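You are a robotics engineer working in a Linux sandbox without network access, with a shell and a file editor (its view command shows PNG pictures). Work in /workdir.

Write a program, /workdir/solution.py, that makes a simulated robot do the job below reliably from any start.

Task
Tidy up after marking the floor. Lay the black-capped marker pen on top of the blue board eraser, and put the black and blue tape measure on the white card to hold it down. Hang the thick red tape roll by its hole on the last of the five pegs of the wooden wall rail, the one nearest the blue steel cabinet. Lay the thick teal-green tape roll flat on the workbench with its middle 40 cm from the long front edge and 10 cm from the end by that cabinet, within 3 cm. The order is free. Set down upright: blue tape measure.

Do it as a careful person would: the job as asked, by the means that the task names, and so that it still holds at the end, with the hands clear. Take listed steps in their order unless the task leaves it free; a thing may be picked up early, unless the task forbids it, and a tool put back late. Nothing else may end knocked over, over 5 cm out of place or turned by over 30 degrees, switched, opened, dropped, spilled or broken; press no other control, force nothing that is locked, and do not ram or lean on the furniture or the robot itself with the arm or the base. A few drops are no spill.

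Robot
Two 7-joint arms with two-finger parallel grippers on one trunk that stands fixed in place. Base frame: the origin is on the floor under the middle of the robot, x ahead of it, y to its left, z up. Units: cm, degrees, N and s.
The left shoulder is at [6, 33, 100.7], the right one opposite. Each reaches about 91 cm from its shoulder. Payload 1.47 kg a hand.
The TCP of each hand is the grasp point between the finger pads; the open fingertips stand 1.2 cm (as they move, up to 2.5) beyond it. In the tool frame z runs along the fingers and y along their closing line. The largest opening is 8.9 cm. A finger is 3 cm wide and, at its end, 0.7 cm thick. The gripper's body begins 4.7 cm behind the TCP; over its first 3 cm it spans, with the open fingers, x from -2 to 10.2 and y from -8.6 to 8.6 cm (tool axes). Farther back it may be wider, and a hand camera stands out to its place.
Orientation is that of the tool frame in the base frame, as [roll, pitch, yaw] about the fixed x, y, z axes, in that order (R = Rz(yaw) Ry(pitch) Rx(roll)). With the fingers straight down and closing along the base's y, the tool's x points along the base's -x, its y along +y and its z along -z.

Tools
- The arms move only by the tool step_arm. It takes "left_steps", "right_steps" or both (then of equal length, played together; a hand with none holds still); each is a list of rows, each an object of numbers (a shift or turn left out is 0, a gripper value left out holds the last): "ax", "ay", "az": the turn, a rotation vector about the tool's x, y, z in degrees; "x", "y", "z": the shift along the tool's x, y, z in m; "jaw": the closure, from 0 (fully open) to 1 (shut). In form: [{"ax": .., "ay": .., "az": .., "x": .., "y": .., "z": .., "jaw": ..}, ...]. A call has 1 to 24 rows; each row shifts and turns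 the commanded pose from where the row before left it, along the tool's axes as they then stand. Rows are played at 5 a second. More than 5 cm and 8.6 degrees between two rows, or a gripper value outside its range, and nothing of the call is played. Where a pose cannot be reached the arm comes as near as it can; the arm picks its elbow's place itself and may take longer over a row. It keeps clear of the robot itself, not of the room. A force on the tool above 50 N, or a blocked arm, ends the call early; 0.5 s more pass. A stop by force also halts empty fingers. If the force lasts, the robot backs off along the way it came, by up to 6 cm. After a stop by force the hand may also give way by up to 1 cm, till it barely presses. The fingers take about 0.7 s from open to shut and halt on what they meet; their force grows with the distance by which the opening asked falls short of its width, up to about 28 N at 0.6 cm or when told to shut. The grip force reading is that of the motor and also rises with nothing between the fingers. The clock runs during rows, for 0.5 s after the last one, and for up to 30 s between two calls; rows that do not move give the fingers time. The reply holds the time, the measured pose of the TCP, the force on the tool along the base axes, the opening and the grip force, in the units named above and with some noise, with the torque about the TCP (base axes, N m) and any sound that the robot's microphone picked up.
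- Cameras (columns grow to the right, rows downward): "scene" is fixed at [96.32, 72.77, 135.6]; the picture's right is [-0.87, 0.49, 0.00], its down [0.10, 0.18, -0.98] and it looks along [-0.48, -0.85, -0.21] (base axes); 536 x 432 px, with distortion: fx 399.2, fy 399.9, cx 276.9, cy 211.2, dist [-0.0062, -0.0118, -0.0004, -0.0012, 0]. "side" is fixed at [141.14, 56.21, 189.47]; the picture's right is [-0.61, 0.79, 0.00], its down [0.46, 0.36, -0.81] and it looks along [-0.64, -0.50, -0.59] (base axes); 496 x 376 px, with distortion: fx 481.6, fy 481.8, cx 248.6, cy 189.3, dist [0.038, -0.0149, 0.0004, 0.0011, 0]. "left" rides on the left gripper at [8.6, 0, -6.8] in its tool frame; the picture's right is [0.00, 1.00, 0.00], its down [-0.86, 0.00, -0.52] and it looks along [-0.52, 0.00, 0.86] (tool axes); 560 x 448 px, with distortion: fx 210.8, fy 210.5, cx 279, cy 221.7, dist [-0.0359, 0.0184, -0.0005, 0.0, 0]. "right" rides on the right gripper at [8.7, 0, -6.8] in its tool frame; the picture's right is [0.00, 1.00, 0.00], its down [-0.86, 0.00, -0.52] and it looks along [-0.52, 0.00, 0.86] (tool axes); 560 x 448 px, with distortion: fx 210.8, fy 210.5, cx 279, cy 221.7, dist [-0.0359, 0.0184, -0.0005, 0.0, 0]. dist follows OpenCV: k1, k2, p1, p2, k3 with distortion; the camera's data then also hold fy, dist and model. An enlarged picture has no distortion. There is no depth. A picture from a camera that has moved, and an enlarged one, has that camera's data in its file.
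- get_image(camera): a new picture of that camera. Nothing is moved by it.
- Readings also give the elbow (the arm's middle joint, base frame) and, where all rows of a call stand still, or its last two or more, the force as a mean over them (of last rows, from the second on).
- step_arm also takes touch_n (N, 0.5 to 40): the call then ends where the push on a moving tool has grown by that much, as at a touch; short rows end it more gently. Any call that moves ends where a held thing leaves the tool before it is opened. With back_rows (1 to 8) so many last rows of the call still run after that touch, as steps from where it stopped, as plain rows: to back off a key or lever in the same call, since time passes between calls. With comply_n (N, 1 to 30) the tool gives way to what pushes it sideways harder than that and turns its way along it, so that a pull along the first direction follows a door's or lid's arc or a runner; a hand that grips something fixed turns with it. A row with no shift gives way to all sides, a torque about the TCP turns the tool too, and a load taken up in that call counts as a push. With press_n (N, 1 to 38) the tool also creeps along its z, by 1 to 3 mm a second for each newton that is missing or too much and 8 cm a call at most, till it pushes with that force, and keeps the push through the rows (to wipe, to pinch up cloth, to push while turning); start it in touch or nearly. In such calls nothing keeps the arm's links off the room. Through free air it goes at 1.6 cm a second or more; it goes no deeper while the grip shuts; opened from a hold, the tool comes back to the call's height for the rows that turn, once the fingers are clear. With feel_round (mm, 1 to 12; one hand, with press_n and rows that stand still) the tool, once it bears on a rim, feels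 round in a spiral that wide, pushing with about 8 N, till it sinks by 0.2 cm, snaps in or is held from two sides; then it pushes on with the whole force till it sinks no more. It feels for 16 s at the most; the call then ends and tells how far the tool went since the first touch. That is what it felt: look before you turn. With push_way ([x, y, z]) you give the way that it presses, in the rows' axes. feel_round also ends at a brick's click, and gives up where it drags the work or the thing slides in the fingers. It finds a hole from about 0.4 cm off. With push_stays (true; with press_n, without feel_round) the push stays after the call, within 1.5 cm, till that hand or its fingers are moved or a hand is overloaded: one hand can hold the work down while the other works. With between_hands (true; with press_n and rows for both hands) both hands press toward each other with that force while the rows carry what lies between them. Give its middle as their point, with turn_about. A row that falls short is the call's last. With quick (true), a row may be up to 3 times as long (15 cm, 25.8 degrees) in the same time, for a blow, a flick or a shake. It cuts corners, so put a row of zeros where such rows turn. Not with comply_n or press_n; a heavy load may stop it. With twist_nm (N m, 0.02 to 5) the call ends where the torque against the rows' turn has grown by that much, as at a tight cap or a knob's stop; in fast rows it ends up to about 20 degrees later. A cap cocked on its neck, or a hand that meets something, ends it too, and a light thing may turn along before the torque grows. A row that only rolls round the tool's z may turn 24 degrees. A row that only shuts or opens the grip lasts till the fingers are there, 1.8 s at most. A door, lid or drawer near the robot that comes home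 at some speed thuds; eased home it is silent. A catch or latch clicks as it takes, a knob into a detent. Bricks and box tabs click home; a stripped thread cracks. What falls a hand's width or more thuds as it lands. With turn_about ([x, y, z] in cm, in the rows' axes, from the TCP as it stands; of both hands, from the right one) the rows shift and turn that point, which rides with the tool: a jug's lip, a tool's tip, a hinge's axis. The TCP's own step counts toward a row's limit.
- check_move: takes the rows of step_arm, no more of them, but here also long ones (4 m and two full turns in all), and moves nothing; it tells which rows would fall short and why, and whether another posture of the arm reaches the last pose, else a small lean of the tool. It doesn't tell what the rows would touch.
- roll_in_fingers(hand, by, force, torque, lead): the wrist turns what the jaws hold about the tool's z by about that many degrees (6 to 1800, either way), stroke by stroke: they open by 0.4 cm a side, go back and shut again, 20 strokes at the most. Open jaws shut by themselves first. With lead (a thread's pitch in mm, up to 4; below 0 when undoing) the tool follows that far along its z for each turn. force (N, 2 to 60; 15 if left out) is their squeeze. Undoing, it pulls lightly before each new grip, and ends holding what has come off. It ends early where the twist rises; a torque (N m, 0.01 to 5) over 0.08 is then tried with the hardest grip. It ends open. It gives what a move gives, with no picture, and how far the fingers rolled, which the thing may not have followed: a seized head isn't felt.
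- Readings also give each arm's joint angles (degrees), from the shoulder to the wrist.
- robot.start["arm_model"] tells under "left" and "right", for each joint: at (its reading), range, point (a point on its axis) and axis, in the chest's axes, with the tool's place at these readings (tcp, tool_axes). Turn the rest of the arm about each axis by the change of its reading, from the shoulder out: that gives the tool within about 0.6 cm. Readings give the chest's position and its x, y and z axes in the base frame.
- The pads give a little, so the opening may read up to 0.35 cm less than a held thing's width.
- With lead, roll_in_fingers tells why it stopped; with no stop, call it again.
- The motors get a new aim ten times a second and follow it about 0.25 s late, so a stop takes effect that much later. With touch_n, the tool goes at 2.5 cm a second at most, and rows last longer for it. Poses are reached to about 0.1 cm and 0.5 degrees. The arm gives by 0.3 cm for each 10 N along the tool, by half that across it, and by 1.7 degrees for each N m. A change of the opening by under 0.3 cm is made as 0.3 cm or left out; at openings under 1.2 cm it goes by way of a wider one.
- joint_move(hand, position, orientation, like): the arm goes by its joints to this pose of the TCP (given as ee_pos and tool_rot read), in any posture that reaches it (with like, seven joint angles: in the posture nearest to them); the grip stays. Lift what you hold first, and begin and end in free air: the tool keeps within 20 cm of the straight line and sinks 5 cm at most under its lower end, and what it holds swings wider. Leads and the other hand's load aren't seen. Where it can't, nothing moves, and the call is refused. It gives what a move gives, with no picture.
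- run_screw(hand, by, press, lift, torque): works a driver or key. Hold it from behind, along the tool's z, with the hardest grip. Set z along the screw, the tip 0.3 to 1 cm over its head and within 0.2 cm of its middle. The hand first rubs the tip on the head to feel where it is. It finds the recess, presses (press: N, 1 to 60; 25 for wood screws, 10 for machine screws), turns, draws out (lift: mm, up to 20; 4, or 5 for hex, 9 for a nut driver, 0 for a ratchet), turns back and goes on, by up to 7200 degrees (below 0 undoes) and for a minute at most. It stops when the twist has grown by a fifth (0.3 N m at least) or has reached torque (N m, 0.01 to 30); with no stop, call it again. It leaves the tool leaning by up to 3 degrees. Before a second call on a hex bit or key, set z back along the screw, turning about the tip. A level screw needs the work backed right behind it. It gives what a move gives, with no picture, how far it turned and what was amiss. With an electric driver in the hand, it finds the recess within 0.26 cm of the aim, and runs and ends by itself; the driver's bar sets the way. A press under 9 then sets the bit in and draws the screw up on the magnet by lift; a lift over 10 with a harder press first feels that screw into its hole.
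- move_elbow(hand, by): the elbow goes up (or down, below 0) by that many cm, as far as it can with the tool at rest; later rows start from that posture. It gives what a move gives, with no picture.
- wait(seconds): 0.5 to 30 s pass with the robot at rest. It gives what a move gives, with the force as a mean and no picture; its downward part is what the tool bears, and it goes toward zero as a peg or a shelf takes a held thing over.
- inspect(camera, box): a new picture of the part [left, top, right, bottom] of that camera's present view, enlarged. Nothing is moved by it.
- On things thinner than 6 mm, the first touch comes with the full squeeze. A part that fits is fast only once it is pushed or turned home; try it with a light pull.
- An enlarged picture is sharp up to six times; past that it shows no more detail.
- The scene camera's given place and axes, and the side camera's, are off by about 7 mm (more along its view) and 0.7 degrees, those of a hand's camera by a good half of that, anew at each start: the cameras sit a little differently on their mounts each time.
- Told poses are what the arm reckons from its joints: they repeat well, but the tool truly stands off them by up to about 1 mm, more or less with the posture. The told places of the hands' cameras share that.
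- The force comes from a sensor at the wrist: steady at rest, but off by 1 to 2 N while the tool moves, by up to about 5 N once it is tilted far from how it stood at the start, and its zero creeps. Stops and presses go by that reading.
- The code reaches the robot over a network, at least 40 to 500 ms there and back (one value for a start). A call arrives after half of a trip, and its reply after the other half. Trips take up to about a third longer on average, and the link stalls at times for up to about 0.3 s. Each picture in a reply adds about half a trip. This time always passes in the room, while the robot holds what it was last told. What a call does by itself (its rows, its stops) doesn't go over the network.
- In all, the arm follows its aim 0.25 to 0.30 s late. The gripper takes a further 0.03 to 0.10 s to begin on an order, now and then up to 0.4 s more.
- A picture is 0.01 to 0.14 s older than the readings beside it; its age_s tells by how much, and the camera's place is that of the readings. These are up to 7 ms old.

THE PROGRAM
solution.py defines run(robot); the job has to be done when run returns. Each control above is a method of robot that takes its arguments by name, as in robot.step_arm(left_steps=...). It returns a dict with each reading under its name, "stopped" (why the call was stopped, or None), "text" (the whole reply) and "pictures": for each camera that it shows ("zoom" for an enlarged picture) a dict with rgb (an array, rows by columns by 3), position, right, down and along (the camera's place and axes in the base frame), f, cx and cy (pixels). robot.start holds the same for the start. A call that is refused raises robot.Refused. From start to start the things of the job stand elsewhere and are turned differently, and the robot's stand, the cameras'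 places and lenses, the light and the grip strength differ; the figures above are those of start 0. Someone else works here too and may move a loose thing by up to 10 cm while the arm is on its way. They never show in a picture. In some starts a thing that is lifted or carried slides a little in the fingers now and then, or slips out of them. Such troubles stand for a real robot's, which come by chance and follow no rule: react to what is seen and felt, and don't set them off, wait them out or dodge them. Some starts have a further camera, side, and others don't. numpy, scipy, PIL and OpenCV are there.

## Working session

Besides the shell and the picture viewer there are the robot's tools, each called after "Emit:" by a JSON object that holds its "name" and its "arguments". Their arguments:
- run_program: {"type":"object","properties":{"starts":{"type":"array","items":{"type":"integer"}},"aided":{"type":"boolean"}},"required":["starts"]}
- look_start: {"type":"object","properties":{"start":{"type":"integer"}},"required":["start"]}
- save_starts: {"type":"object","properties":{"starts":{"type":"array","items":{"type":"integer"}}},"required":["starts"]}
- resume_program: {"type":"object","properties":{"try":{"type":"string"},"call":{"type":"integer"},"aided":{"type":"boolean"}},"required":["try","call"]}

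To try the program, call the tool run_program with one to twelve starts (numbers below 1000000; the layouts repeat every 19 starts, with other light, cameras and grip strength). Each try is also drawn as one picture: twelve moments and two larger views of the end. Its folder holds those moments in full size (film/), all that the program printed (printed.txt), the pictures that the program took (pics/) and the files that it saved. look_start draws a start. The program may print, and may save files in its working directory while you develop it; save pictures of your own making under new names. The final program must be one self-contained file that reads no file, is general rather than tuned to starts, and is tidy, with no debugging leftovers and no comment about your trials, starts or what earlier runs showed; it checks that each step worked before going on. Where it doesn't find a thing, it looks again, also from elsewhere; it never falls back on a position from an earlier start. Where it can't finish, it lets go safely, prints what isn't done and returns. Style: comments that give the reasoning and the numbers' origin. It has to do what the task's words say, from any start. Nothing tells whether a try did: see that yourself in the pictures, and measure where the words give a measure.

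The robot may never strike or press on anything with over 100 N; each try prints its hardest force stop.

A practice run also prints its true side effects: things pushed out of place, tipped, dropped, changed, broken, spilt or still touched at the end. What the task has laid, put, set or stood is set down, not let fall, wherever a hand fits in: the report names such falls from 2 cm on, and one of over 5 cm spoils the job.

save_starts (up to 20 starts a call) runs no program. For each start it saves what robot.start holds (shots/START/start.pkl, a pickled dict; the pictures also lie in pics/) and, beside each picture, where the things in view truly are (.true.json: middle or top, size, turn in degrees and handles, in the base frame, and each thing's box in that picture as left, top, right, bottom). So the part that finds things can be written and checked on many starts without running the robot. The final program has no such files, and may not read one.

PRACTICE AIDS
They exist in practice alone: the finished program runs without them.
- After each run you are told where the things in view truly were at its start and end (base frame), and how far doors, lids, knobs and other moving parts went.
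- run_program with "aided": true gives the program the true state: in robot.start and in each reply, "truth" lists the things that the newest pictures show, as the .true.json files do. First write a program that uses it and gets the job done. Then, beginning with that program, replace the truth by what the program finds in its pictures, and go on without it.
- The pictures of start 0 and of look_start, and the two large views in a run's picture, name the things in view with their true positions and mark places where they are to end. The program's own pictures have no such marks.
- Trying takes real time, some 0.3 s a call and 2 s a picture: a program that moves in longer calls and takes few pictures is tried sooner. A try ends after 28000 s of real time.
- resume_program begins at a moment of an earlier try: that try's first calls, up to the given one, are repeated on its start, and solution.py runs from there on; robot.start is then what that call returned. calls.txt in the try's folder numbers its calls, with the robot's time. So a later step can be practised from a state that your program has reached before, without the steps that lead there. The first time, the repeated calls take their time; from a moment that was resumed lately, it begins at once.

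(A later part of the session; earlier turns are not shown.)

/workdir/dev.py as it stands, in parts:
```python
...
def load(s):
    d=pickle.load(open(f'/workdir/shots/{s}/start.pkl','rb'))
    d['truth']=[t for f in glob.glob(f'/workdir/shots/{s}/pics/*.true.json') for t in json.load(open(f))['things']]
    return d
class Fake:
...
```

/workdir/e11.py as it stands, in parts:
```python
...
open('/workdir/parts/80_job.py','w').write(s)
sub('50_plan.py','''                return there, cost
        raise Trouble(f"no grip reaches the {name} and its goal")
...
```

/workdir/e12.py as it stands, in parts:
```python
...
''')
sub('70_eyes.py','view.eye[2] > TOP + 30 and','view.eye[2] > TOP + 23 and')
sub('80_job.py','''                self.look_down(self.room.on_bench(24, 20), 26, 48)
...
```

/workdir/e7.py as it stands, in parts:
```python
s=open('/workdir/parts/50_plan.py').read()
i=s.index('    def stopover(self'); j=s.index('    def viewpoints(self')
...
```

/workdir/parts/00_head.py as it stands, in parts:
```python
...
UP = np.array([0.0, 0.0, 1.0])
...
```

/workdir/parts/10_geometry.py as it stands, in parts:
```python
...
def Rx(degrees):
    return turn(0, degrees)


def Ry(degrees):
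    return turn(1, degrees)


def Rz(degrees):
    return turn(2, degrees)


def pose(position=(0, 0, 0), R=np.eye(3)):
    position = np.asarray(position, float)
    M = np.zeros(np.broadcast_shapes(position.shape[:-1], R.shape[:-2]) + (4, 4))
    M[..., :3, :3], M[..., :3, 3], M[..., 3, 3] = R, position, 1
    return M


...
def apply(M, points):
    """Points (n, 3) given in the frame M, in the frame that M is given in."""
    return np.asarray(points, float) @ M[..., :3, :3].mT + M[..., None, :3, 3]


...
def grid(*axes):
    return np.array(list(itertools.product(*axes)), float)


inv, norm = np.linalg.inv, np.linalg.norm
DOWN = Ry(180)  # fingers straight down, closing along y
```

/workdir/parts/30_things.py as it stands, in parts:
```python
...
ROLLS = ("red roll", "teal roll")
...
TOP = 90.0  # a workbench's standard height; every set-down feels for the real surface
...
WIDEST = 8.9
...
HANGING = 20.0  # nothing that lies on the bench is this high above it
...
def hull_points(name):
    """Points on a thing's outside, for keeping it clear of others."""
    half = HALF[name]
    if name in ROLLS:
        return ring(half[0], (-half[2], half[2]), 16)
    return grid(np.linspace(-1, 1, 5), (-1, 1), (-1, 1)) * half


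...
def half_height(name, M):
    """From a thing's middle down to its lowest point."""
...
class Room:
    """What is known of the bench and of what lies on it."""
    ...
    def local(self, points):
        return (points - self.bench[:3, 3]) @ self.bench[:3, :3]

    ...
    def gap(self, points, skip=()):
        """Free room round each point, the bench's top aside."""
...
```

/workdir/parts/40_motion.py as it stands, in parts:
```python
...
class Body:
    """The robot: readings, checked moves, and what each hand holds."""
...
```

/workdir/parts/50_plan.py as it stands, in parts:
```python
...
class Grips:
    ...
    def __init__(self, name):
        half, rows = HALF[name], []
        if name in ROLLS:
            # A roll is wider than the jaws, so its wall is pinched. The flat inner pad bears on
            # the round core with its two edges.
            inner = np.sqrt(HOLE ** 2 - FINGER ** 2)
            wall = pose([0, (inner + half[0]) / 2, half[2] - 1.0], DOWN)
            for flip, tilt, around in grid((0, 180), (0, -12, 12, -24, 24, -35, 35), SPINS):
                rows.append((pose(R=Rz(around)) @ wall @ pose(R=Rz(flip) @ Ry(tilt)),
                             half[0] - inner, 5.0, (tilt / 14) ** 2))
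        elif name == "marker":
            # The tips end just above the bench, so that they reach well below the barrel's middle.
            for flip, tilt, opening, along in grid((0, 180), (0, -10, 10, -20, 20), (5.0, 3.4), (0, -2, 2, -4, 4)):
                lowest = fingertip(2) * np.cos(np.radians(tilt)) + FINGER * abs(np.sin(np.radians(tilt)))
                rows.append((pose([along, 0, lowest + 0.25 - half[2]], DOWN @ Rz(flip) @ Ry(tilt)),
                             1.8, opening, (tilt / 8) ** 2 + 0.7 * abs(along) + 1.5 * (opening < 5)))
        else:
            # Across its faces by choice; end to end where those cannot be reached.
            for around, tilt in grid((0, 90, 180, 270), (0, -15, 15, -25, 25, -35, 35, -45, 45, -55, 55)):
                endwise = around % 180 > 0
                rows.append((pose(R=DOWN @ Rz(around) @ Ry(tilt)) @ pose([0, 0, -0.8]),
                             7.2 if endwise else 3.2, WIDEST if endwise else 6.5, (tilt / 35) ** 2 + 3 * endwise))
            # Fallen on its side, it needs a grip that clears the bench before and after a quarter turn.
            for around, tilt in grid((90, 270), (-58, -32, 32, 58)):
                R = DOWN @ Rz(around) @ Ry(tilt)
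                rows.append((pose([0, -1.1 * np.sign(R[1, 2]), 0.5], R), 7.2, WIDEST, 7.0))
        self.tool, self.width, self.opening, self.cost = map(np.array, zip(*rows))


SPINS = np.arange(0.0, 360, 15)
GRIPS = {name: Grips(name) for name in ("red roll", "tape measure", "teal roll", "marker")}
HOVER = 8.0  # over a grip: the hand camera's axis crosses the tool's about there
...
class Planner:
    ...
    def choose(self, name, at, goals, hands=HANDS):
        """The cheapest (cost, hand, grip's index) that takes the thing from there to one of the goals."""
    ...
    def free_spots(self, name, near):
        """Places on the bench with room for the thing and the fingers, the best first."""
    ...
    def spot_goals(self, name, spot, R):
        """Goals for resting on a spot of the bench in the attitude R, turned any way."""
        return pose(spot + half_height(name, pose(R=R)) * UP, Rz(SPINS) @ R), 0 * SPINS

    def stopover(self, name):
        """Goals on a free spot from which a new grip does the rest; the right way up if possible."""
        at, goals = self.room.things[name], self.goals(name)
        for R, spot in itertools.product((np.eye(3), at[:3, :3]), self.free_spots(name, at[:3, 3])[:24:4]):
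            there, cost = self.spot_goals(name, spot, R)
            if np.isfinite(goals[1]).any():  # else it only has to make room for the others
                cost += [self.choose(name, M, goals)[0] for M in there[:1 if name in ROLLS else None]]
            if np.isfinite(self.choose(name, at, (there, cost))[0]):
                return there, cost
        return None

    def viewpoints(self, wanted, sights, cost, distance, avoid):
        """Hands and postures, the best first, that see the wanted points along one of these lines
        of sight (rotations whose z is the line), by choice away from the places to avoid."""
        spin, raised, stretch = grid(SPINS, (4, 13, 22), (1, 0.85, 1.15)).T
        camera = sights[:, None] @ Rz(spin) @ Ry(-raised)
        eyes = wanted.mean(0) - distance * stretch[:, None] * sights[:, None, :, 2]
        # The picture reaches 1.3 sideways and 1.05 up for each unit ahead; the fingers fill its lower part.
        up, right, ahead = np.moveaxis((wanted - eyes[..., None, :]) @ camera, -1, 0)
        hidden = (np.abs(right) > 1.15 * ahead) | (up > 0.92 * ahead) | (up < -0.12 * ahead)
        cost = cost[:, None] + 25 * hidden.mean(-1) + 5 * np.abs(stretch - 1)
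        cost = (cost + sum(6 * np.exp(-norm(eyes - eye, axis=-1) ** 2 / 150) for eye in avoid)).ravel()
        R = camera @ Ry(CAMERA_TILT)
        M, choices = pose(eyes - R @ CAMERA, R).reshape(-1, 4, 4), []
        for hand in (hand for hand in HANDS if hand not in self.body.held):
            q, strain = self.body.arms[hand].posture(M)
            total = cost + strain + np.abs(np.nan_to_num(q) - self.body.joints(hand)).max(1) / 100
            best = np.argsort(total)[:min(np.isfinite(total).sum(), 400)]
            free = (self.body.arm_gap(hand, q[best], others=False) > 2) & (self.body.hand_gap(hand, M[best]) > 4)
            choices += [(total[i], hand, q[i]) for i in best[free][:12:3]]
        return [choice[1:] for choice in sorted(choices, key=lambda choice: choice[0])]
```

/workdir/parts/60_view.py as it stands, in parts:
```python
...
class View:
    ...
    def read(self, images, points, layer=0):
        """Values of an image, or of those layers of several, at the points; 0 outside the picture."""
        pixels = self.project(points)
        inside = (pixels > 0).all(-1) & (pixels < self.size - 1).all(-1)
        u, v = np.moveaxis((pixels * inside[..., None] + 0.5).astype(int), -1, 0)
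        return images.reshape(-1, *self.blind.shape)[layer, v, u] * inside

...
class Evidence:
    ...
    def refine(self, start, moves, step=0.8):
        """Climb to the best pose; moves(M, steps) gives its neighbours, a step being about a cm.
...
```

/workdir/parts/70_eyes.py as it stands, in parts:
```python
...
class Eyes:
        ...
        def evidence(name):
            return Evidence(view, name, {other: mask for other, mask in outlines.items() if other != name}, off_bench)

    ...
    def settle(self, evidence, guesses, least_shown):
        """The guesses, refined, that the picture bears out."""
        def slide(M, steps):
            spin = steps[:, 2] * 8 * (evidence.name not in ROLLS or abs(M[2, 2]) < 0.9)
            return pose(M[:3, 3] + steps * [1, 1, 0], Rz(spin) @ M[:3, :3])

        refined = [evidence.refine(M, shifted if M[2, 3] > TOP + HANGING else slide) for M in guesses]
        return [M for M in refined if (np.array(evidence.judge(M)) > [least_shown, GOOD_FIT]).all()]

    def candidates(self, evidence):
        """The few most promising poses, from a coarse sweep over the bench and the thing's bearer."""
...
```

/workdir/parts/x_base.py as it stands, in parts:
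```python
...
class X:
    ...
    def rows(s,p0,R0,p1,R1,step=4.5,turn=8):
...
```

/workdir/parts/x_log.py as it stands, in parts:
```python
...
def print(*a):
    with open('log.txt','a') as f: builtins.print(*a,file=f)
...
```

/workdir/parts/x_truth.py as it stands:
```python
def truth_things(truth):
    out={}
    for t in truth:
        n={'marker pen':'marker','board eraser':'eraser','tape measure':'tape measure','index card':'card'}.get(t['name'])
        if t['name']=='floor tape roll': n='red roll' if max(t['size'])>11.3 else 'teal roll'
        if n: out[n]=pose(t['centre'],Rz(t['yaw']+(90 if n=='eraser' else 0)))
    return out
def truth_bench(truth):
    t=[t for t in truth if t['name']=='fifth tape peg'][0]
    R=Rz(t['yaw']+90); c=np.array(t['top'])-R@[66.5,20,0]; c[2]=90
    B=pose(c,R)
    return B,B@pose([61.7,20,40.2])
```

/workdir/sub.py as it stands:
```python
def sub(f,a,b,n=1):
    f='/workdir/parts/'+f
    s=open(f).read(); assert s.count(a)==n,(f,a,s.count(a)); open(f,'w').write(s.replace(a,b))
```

```bash
cd /workdir && d=$(ls -d runs/016_*); cat $d/log.txt | cut -c1-150; tail -5 $d/printed.txt
```

```text
0 74s find_bench/look_down left [ 33.7  19.1 137.2]
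1 85s find_bench/look_down right [ 49.8 -18.2 133.8] 
   ! red roll LOST
2 89s find_bench/look_down right [ 53.8  -6.4 116.9]
3 93s find_things/look_down right [ 36.8  -4.  113.6]
4 97s find_things/look_down right [ 55.  -26.2 113.7]
5 104s find_things/look_down left [ 59.4  20.3 113.6]
6 114s find_things/look_down right [ 72.5 -12.7 110.2]
7 120s find_things/look_down right [ 58.5  -3.8 111. ] 
   ! card ERR [ 0.8  0.6 -0.3] -1
8 124s find_things/look_down right [ 69.3 -35.7 105.7]
9 133s find_things/look_down left [ 81.   28.5 110.4]
The red roll or its place was not found.
10 144s move/take right [ 56.7   1.  102. ]
11 152s move/take right [56.6  0.8 94.1]
12 159s move/put right [ 62.9 -24.8 100. ]
13 172s move/put right [ 63.  -24.9 102.8]
14 175s find_things/look_down right [ 50.5  -2.8 116.1]
15 178s find_things/look_down right [ 61.2 -20.4 111. ]
16 184s find_things/look_down left [ 59.3  20.2 113.7]
17 188s find_things/look_down left [ 71.    1.6 110.1]
18 191s find_things/look_down left [ 52.1   2.  113.7]
19 204s find_things/look_down right [ 73.6 -27.3 114.1]
20 213s find_things/look_down left [ 81.   28.4 110.1]
The red roll or its place was not found.
21 221s move/take right [ 44.9   5.4 100.8]
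22 230s move/take right [44.9  5.3 92.7] 
   ! marker LOST
At 232 s: the marker is not between the fingers.
23 235s attempt/recover right [ 45.    5.4 101. ]
24 238s find_things/look_down right [ 31.2   3.5 113.7] 
   ! marker now at [52.7  9.2 90.9] up 1
25 242s find_things/look_down right [ 39.4 -10.6 113.7]
26 246s find_things/look_down right [ 54.8 -26.  113.7]
27 250s find_things/look_down right [ 59.3   3.5 113.7]
28 255s find_things/look_down right [ 72.3 -12.3 110.3]
29 259s find_things/look_down right [ 49.4  -8.3 113.6]
30 263s find_things/look_down right [ 68.4 -31.8 105.2]
31 271s find_things/look_down left [ 80.9  28.4 110.2]
The red roll or its place was not found.
32 281s move/take right [ 52.7   8.8 100.8]
33 289s move/take right [52.8  9.4 92.7]
34 297s move/put right [ 51.1 -19.5 101.6]
35 310s move/put right [ 51.1 -19.5 103.8]
36 318s advance/look_down left [ 66.7   4.8 107.3]
At 318 s: no grip reaches the tape measure and its goal.
37 350s attempt/recover left [ 66.6   4.6 107.2]
38 353s advance/look_down left [ 64.6   1.5 110.7]
At 353 s: no grip reaches the tape measure and its goal.
39 392s advance/look_down right [ 69.7 -11.3 110.6]
At 392 s: no grip reaches the tape measure and its goal.
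40 424s advance/look_down right [ 62.3  -7.8 107.9]
At 424 s: no grip reaches the tape measure and its goal.
41 456s attempt/recover right [ 62.3  -7.8 107.9]
42 466s advance/look_down left [ 71.7  14.9 107.9]
At 466 s: no grip reaches the tape measure and its goal.
43 498s attempt/recover left [ 71.7  14.9 107.9]
44 500s advance/look_down left [ 71.7  15.  107.9]
At 500 s: no grip reaches the tape measure and its goal.
45 531s attempt/recover left [ 71.7  15.  107.9]
46 535s advance/look_down left [ 61.5   4.8 107.8]
At 535 s: no grip reaches the tape measure and its goal.
47 566s attempt/recover left [ 61.6   4.8 107.8] 
   ! card ERR [ 0.8  0.4 -0.3] 0
48 576s check/look_down right [ 48.3 -12.2 130.1] 
   ! card ERR [ 0.8  0.4 -0.3] 0
Not done: red roll, tape measure
```

```bash
cd /workdir && cat > e13.py <<'E'
from sub import sub
sub('50_plan.py','''                rows.append((pose([0, -1.1 * np.sign(R[1, 2]), 0.5], R), 7.2, WIDEST, 7.0))
''','''                rows.append((pose([0, -1.1 * np.sign(R[1, 2]), 0.5], R), 7.2, WIDEST, 7.0))
            # Or one from its upper face, only to bring it to where such a grip can be had.
            for side, around, tilt in grid((-90, 90), (0, 90, 180, 270), (0, -20, 20, -35, 35, -48, 48)):
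                rows.append((pose(R=Rx(side)) @ pose([0, 0, 1.1], DOWN @ Rz(around) @ Ry(tilt)),
                             7.2 if around % 180 else 6.7, WIDEST, 8 + (tilt / 35) ** 2))
''')
s=open('/workdir/parts/50_plan.py').read()
i=s.index('    def stopover(self'); j=s.index('    def viewpoints(self')
s=s[:i]+'''    def stopover(self, name):
        """Goals on a free spot from which a new grip does the rest; the right way up if possible."""
        at, goals = self.room.things[name], self.goals(name)
        for R, spot in itertools.product((np.eye(3), at[:3, :3]), self.free_spots(name, at[:3, 3])[:24:4]):
            there, cost = self.spot_goals(name, spot, R)
            if self.choose(name, at, (there, cost))[1] is None:
                continue
            if np.isfinite(goals[1]).any():  # else it only has to make room for the others
                cost += np.repeat([self.choose(name, M, goals)[0] for M in there[::2]], 2)
            if self.choose(name, at, (there, cost))[1]:
                return there, cost
        return None

'''+s[j:]
open('/workdir/parts/50_plan.py','w').write(s)
sub('70_eyes.py','''        refined = [evidence.refine(M, shifted if M[2, 3] > TOP + HANGING else slide) for M in guesses]
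''','''        refined = [evidence.refine(M, shifted if M[2, 3] > TOP + HANGING else slide) for M in guesses]
        if evidence.name in ROLLS:  # one that stands on edge is gripped from the face toward the robot
            refined = [M @ pose(R=Rx(180 * (M[:2, 2] @ M[:2, 3] > 10))) for M in refined]
''')
E
python e13.py; cat > t17.py <<'E'
import sys
exec(open('dev.py').read())
rng=np.random.default_rng(int(sys.argv[2])); n=sys.argv[1]; out=[]
for k in range(int(sys.argv[3])):
    s=int(rng.integers(19)); d=load(s); room=Room(); room.things=T=truth_things(d['truth']); room.bench,room.peg=truth_bench(d['truth']); P=Planner(Body(Fake(d),room))
    if n!='red roll': T.pop('red roll')
    a=T.pop(n)[:3,3]; b=P.goals(n)[0][0][:3,3] if n!='red roll' else a
    R=Rx(rng.choice([-90,90])) if n=='tape measure' else Ry(90) if n in ROLLS else np.eye(3)
    for _ in range(50):
        M=pose((a+(b-a)*rng.random()+rng.normal(0,3,3))*[1,1,0]+(TOP+half_height(n,pose(R=R)))*UP,Rz(rng.uniform(0,360))@R)
        if n in ROLLS and M[:2,2]@M[:2,3]>10: M=M@pose(R=Rx(180))
        if room.gap(apply(M,hull_points(n)),('card',)).min()>0 and room.local(M[:3,3])[:2].min()>1: break
    T[n]=M; t=time.time(); c=P.choose(n,M,P.goals(n))
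    r='direct' if c[1] else 'stopover' if P.stopover(n) else 'NONE'
    out.append(r)
    if r=='NONE' or time.time()-t>20: print(s,r,room.local(M[:3,3])[:2],'reach',[round(norm((M[:3,3]-x.shoulder)[:2])) for x in P.body.arms.values()],'gap',room.gap(apply(M,hull_points(n)),('card',n)).min().round(1),round(time.time()-t))
print(n,{r:out.count(r) for r in set(out)})
E
(timeout 560 python t17.py "teal roll" 1 14; timeout 200 python t17.py "marker" 1 30) > /tmp/a.txt 2>&1 & timeout 560 python t17.py "tape measure" 0 30; wait; cat /tmp/a.txt
```

```text
tape measure {'stopover': 2, 'direct': 28}
0 NONE [33.2 11.2] reach [72, 56] gap 2.0 1
teal roll {'stopover': 1, 'NONE': 1, 'direct': 12}
marker {'direct': 30}
```

```bash
cd /workdir && ls && wc -l parts/* && cat mk.sh lg.sh && cat parts/00_head.py parts/10_geometry.py parts/20_arm.py parts/30_things.py
```

```text
camerr.pkl
dev.py
e1.py
e10.py
e11.py
e12.py
e13.py
e2.py
e3.py
e4.py
e5.py
e6.py
e7.py
e8.py
e9.py
fing.pkl
k0.py
lg.sh
mk.sh
mont.py
parts
pics
runs
sheet.py
sheet2.py
shots
solution.py
start0
sub.py
summ.py
t1.py
t10.py
t11.py
t12.py
t13.py
t14.py
t15.py
t16.py
t17.py
t2.py
t3.py
t4.py
t5.py
t6.py
t7.py
t8.py
t9.py
v
v1.py
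v2.py
v3.py
v4.py
   28 parts/00_head.py
   73 parts/10_geometry.py
  104 parts/20_arm.py
  130 parts/30_things.py
  184 parts/40_motion.py
  197 parts/50_plan.py
  202 parts/60_view.py
  273 parts/70_eyes.py
  340 parts/80_job.py
   79 parts/k.py
   26 parts/x_base.py
   34 parts/x_collect.py
   76 parts/x_job0.py
   39 parts/x_log.py
   22 parts/x_run.py
   12 parts/x_truth.py
 1819 total
cd /workdir
if [ "$1" = final ]; then cat parts/[0-9]*.py > solution.py; else cat parts/[0-9]*.py parts/x_truth.py parts/x_log.py > solution.py; fi
python -c "import ast;ast.parse(open('solution.py').read())"
for d in /workdir/runs/$1_*; do echo "== ${d##*/}: $(grep -c '^[0-9]* [0-9]*s ' $d/log.txt) looks"; grep -v '^[0-9]* [0-9]*s ' $d/log.txt; done
"""Tidy the workbench: marker on the eraser, tape measure on the card, red roll on the last peg,
teal roll on its spot.

Things are found by fitting their outlines to the hand cameras' pictures. Every move is planned in
a model of the arms and the room, and every step is checked by the grip, the wrist force and a
fresh look. Lengths are cm, angles degrees; poses are 4x4 matrices in the base frame.
"""
import itertools

import cv2
import numpy as np
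from scipy import ndimage
from scipy.optimize import least_squares
from scipy.spatial import cKDTree
from scipy.spatial.transform import Rotation

HANDS = ("left", "right")
UP = np.array([0.0, 0.0, 1.0])


class Trouble(Exception):
    """A step did not work; the job looks again and goes on from what it then sees."""


class NoWay(Trouble):
    """No free way leads to a posture; nothing has moved toward it."""


# ---------------------------------------------------------------------------------------------
# Geometry. The helpers take arrays, so that many poses are weighed at once.
# ---------------------------------------------------------------------------------------------

def turn(axis, degrees):
    """Rotation matrices about the coordinate axis 0, 1 or 2."""
    angle = np.radians(np.asarray(degrees, float))
    i, j = (axis + 1) % 3, (axis + 2) % 3
    R = np.zeros(angle.shape + (3, 3))
    R[..., axis, axis] = 1
    R[..., i, i] = R[..., j, j] = np.cos(angle)
    R[..., j, i], R[..., i, j] = np.sin(angle), -np.sin(angle)
    return R


def Rx(degrees):
    return turn(0, degrees)


def Ry(degrees):
    return turn(1, degrees)


def Rz(degrees):
    return turn(2, degrees)


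def pose(position=(0, 0, 0), R=np.eye(3)):
    position = np.asarray(position, float)
    M = np.zeros(np.broadcast_shapes(position.shape[:-1], R.shape[:-2]) + (4, 4))
    M[..., :3, :3], M[..., :3, 3], M[..., 3, 3] = R, position, 1
    return M


def shifted(M, by):
    """The pose moved along the base axes."""
    return pose(M[..., :3, 3] + by, M[..., :3, :3])


def apply(M, points):
    """Points (n, 3) given in the frame M, in the frame that M is given in."""
    return np.asarray(points, float) @ M[..., :3, :3].mT + M[..., None, :3, 3]


def unit(v):
    v = np.asarray(v, float)
    return v / np.maximum(np.linalg.norm(v, axis=-1, keepdims=True), 1e-9)


def heading(v):
    return np.degrees(np.arctan2(v[1], v[0]))


def angle_between(A, B):
    return np.degrees(Rotation.from_matrix(A[:3, :3].T @ B[:3, :3]).magnitude())


def between(A, B, shares):
    """Poses on the straight way from A to B."""
    shares = np.asarray(shares, float)[:, None]
    swing = Rotation.from_matrix(A[:3, :3].T @ B[:3, :3]).as_rotvec()
    return pose(A[:3, 3] + shares * (B[:3, 3] - A[:3, 3]),
                A[:3, :3] @ Rotation.from_rotvec(shares * swing).as_matrix())


def grid(*axes):
    return np.array(list(itertools.product(*axes)), float)


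inv, norm = np.linalg.inv, np.linalg.norm
DOWN = Ry(180)  # fingers straight down, closing along y


# ---------------------------------------------------------------------------------------------
# The arms
# ---------------------------------------------------------------------------------------------

class Arm:
    """Kinematics from robot.start["arm_model"]. Joints alternate about z and y when all are zero."""

    def __init__(self, name, start):
        model = start["arm_model"][name]
        back, points, axes = np.eye(4), [], []
        for at, point, axis in zip(model["at"], model["point"], model["axis"]):
            points.append(apply(back, [point])[0])
            axes.append(back[:3, :3] @ unit(axis))
            R = Rotation.from_rotvec(-np.radians(at) * unit(axis)).as_matrix()
            back = back @ pose(point - R @ point, R)
        self.name = name
        self.sign = np.sign([axis[1] + axis[2] for axis in axes])  # the left arm reads mirrored
        self.limits = np.sort(np.array(model["range"]) * self.sign[:, None], axis=1)
        self.shoulder = points[0] + start["chest position"]
        self.upper = (points[3] - points[0]) * [1, 0, 1]
        self.fore = (points[5] - points[3]) * [1, 0, 1]
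        self.hand = (apply(back, [model["tcp"]])[0] - points[5]) * [1, 0, 1]
        self.tool = np.round(back[:3, :3] @ np.transpose(model["tool_axes"]))
        self.straight = heading(self.upper[[2, 0]]) - heading(self.fore[[2, 0]])  # elbow, stretched

    def links(self, q):
        """Poses of the upper arm, the forearm, the wrist and the tool."""
        q = np.asarray(q, float)
        R3 = Rz(q[..., 0]) @ Ry(q[..., 1]) @ Rz(q[..., 2])
        R4 = R3 @ Ry(q[..., 3])
        R6 = R4 @ Rz(q[..., 4]) @ Ry(q[..., 5])
        elbow = self.shoulder + R3 @ self.upper
        wrist = elbow + R4 @ self.fore
        return (pose(self.shoulder, R3), pose(elbow, R4), pose(wrist, R6),
                pose(wrist + R6 @ self.hand, R6 @ Rz(q[..., 6]) @ self.tool))

    def tool_at(self, q):
        return self.links(q)[3]

    def balls(self, q):
        """The arm as a chain of balls, shoulder to flange: centres (..., 12, 3) and radii."""
        upper, fore, wrist, _ = self.links(q)
        along = np.array([0.3, 0.55, 0.8])[:, None]
        centres = [apply(upper, np.vstack([[0, 0, 0], along * UP * self.upper[2], self.upper])),
                   apply(fore, along * UP * self.fore[2] + [self.fore[0], 0, 0]),
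                   apply(wrist, [[0, 0, 0]] + [[self.hand[0], 0, z] for z in (0, 7, 14)])]
        return np.concatenate(centres, -2), np.array([8, 7, 7, 7, 8, 6, 6, 6, 6.5, 5.5, 5, 5])

    def solve(self, M, q7):
        """Both postures (..., 2, 7) that reach the pose with the last joint at q7; nan if none.

        The last joint fixes the wrist's place, its distance fixes the elbow, and the elbow swings
        about the shoulder-wrist line until the forearm is square to the wrist's bending axis."""
        R6 = M[..., :3, :3] @ self.tool.T @ Rz(-q7)
        wrist = M[..., :3, 3] - R6 @ self.hand - self.shoulder
        a, b, d = norm(self.upper), norm(self.fore), norm(wrist, axis=-1)
        found = []
        with np.errstate(invalid="ignore", divide="ignore"):
            q4 = self.straight + np.degrees(np.arccos((d * d - a * a - b * b) / (2 * a * b)))
            lean = heading(np.moveaxis(self.upper + Ry(q4) @ self.fore, -1, 0)[[2, 0]])
            line, bend = unit(wrist), R6[..., 1]
            dot = (line * bend).sum(-1)
            across = unit(bend - dot[..., None] * line)
            cos = (-dot / np.tan(np.radians(q4 - lean)) / np.sqrt(1 - dot * dot))[..., None]
            for side in (1, -1):
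                out = cos * across + side * np.sqrt(1 - cos * cos) * np.cross(line, across)
                R3 = np.stack([out, np.cross(line, out), line], -1) @ Ry(-lean)
                W = (R3 @ Ry(q4)).mT @ R6
                q = np.degrees(np.stack([
                    np.arctan2(R3[..., 1, 2], R3[..., 0, 2]), np.arccos(R3[..., 2, 2].clip(-1, 1)),
                    np.arctan2(R3[..., 2, 1], -R3[..., 2, 0]), np.radians(q4),
                    np.arctan2(-W[..., 0, 1], W[..., 1, 1]), np.arctan2(-W[..., 2, 0], W[..., 2, 2]),
                    np.radians(q7) + 0 * q4], -1))
                # The shoulder reaches each attitude in two ways; take the one that faces the work.
                twisted = np.abs(q[..., 2]) > 120
                q[twisted] = q[twisted] * [1, -1, 1, 1, 1, 1, 1] + [180, 0, 180, 0, 0, 0, 0]
                q[..., 3] -= 90  # the elbow's range is not centred on zero
                found.append((q + 180) % 360 - 180 + [0, 0, 0, 90, 0, 0, 0])
        return np.stack(found, -2)

    def strain(self, q):
        """Cost of postures: 0 for an easy one, inf near a joint's end or at full stretch, where
        the robot's own solver would swing the elbow about or fall short."""
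        room = np.minimum(q - self.limits[:, 0], self.limits[:, 1] - q).min(-1)
        bent = q[..., 3] - self.straight
        cost = (np.maximum(0, 25 - room) / 12) ** 2 + (np.maximum(0, 42 - bent) / 14) ** 2 \
            + (q[..., 2] / 70) ** 2 + (q[..., 4] / 70) ** 2 + (np.maximum(0, bent - 110) / 20) ** 2
        elbow_sinks = np.abs(q[..., 1]) > 76
        return np.where((room > 7) & (bent > 14) & ~elbow_sinks, cost, np.inf)

    def posture(self, M):
        """The easiest posture for each pose, and its cost."""
        # The arm lies in one plane, and reaches farthest, with the wrist's offset on the
        # shoulder's side of the tool's axis; postures round that one are tried too.
        axes = M[..., :3, :3] @ self.tool.T
        toward = (axes.mT @ (self.shoulder - M[..., :3, 3])[..., None])[..., 0]
        plain = -heading(np.moveaxis(toward, -1, 0))
        q7 = plain[..., None] + [0, -2, 2, -5, 5, -9, 9, -14, 14, -22, 22, -34, 34, -50, 50]
        q = self.solve(M[..., None, :, :], q7).reshape(M.shape[:-2] + (-1, 7))
        cost = self.strain(q)
        best = cost.argmin(-1)[..., None]
        return np.take_along_axis(q, best[..., None], -2)[..., 0, :], cost.min(-1)


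# ---------------------------------------------------------------------------------------------
# The things, the gripper and the room
# ---------------------------------------------------------------------------------------------

# Length, width and height of each thing as it normally lies or stands; its own axes run the same.
SIZE = {"red roll": (11.6, 11.6, 5.0), "teal roll": (11.0, 11.0, 5.0), "tape measure": (7.2, 3.2, 6.7),
        "marker": (13.5, 1.8, 1.8), "eraser": (12.2, 5.2, 3.0), "card": (12.7, 7.6, 0.2)}
HALF = {name: np.array(size) / 2 for name, size in SIZE.items()}
ROLLS = ("red roll", "teal roll")
BEARER = {"marker": "eraser", "tape measure": "card"}
HOLE = 3.8  # radius of a roll's 3 inch core
TEAL_SPOT = (40.0, 10.0)  # from the front edge and from the end, as the task gives them
TOP = 90.0  # a workbench's standard height; every set-down feels for the real surface
BENCH_DEPTH = 75
WIDEST = 8.9
FINGER = 1.5  # half a finger's width
CAMERA, CAMERA_TILT = np.array([8.65, 0, -6.8]), 31.1  # a hand camera's place and lean in the tool's frame
HANGING = 20.0  # nothing that lies on the bench is this high above it


def ring(radius, heights, count=24):
    angle = np.linspace(0, 2 * np.pi, count, endpoint=False)
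    return np.array([[radius * np.cos(a), radius * np.sin(a), z] for z in heights for a in angle])


def hull_points(name):
    """Points on a thing's outside, for keeping it clear of others."""
    half = HALF[name]
    if name in ROLLS:
        return ring(half[0], (-half[2], half[2]), 16)
    return grid(np.linspace(-1, 1, 5), (-1, 1), (-1, 1)) * half


def gap_to_thing(name, M, points):
    """About how far the points are outside the thing; negative inside."""
    local, half = (points - M[:3, 3]) @ M[:3, :3], HALF[name]
    if name in ROLLS:
        radial = norm(local[..., :2], axis=-1)
        return np.maximum(np.maximum(radial - half[0], HOLE - radial), np.abs(local[..., 2]) - half[2])
    return (np.abs(local) - half).max(-1)


def half_height(name, M):
    """From a thing's middle down to its lowest point."""
    up, half = np.abs(M[..., 2, :3]), HALF[name]
    if name in ROLLS:
        return half[0] * norm(up[..., :2], axis=-1) + half[2] * up[..., 2]
    if name == "marker":
        return half[0] * up[..., 0] + half[2]
    return up @ half


def fingertip(opening):
    """The fingers swing on an arc: 1.2 cm beyond the TCP when open, 2.5 when nearly shut."""
    return np.interp(opening, (2.5, 4.5, 7.0, WIDEST), (2.5, 2.4, 1.9, 1.2))


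def finger_points(opening):
    """Corners of both pads; they are 4.3 long and thicken from 0.7 to 1.5 just behind the tip."""
    outline = ((0, 0), (0.7, 0), (1.5, 0.9), (1.5, 2.6), (0, 2.6), (1.5, 4.3), (0, 4.3))
    return np.array([[x, side * (opening / 2 + out), fingertip(opening) - back]
                     for x in (-FINGER, 0, FINGER) for side in (-1, 1) for out, back in outline])


def body_points(opening):
    """The finger links, the palm from 4.7 behind the TCP on, and the camera on its +x side."""
    links = [[x, side * min(opening / 2 + out, 8.6), fingertip(opening) - back]
             for x in (-1.3, 1.3) for side in (-1, 1) for out, back in ((2.1, 5), (3.7, 5.8), (5.2, 6.5))]
    return np.vstack([links, grid((-2, 0, 2), (-4, -2, 0, 2, 4), (-4.7,)),
                      grid((5, 7.6, 10.2), (-2.6, 0, 2.6), (-4.7,)), grid((11.2,), (-2.6, 2.6), (-7, -11)),
                      grid((-4, 4), (-5.5, 0, 5.5), (-8, -11))])


def gripper_points(opening):
    return np.vstack([finger_points(opening), body_points(opening)])


GRIPPER_BALLS = np.array([[0, 0, -8.0], [7.5, 0, -7.5], [0, 0, -1.0]]), np.array([6.5, 4.0, 4.0])
POST = 12.2  # check_move keeps a gripper about this far from the axis of the other arm's shoulder post
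# The robot's camera mast with its head, behind and between the shoulders.
MAST_BALLS = (np.array([[-11, 0, z] for z in range(90, 150, 6)] + [[-11, 0, 152], [-2, 0, 152]], float),
              np.array([4.0] * 10 + [9, 8]))

# Parts of the room that the arms stay out of, as lowest and highest corner in the bench's frame:
# x from the front edge to the wall, y from the cabinet's end along the bench, z up from its top.
FAR = 500
KEEP_OUT = {
    "wall": ((71, -FAR, -FAR), (FAR, FAR, FAR)),
    "rail and pegs": ((57, -FAR, 28), (FAR, FAR, 47)),
    "bottle and first-aid box": ((54, -FAR, -FAR), (FAR, -10, FAR)),
    "tall things along the wall": ((56, 50, -FAR), (FAR, FAR, FAR)),
    "small things on the cabinet": ((15, -FAR, -FAR), (FAR, -10, 9)),
}
CLUTTER_HEIGHT = 8.0  # taken for whatever else lies on the bench


class Room:
    """What is known of the bench and of what lies on it."""

    def __init__(self):
        self.bench = None  # pose of the top's corner between the front edge and the cabinet's end
        self.things = {}
        self.clutter = np.zeros((0, 2))  # other things' places, in the bench's frame
        self.peg = None  # pose of the peg's bend: x toward the wall, z up

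    def local(self, points):
        return (points - self.bench[:3, 3]) @ self.bench[:3, :3]

    def on_bench(self, x, y, z=0.0):
        return apply(self.bench, np.stack(np.broadcast_arrays(x, y, z), -1)[..., None, :])[..., 0, :]

    def gap(self, points, skip=()):
        """Free room round each point, the bench's top aside."""
        gap = np.full(points.shape[:-1], float(FAR))
        if self.bench is None:
            return gap
        local = self.local(points)
        for name, (low, high) in KEEP_OUT.items():
            if name not in skip:
                gap = np.minimum(gap, np.maximum(low - local, local - high).max(-1))
        for name, M in self.things.items():
            if name not in skip:
                gap = np.minimum(gap, gap_to_thing(name, M, points))
        low = local[..., 2] < CLUTTER_HEIGHT + 3
        if len(self.clutter) and low.any():
            aside = cKDTree(self.clutter).query(local[low][:, :2])[0] - 1
            gap[low] = np.minimum(gap[low], np.maximum(aside, local[low][:, 2] - CLUTTER_HEIGHT))
        return gap
```

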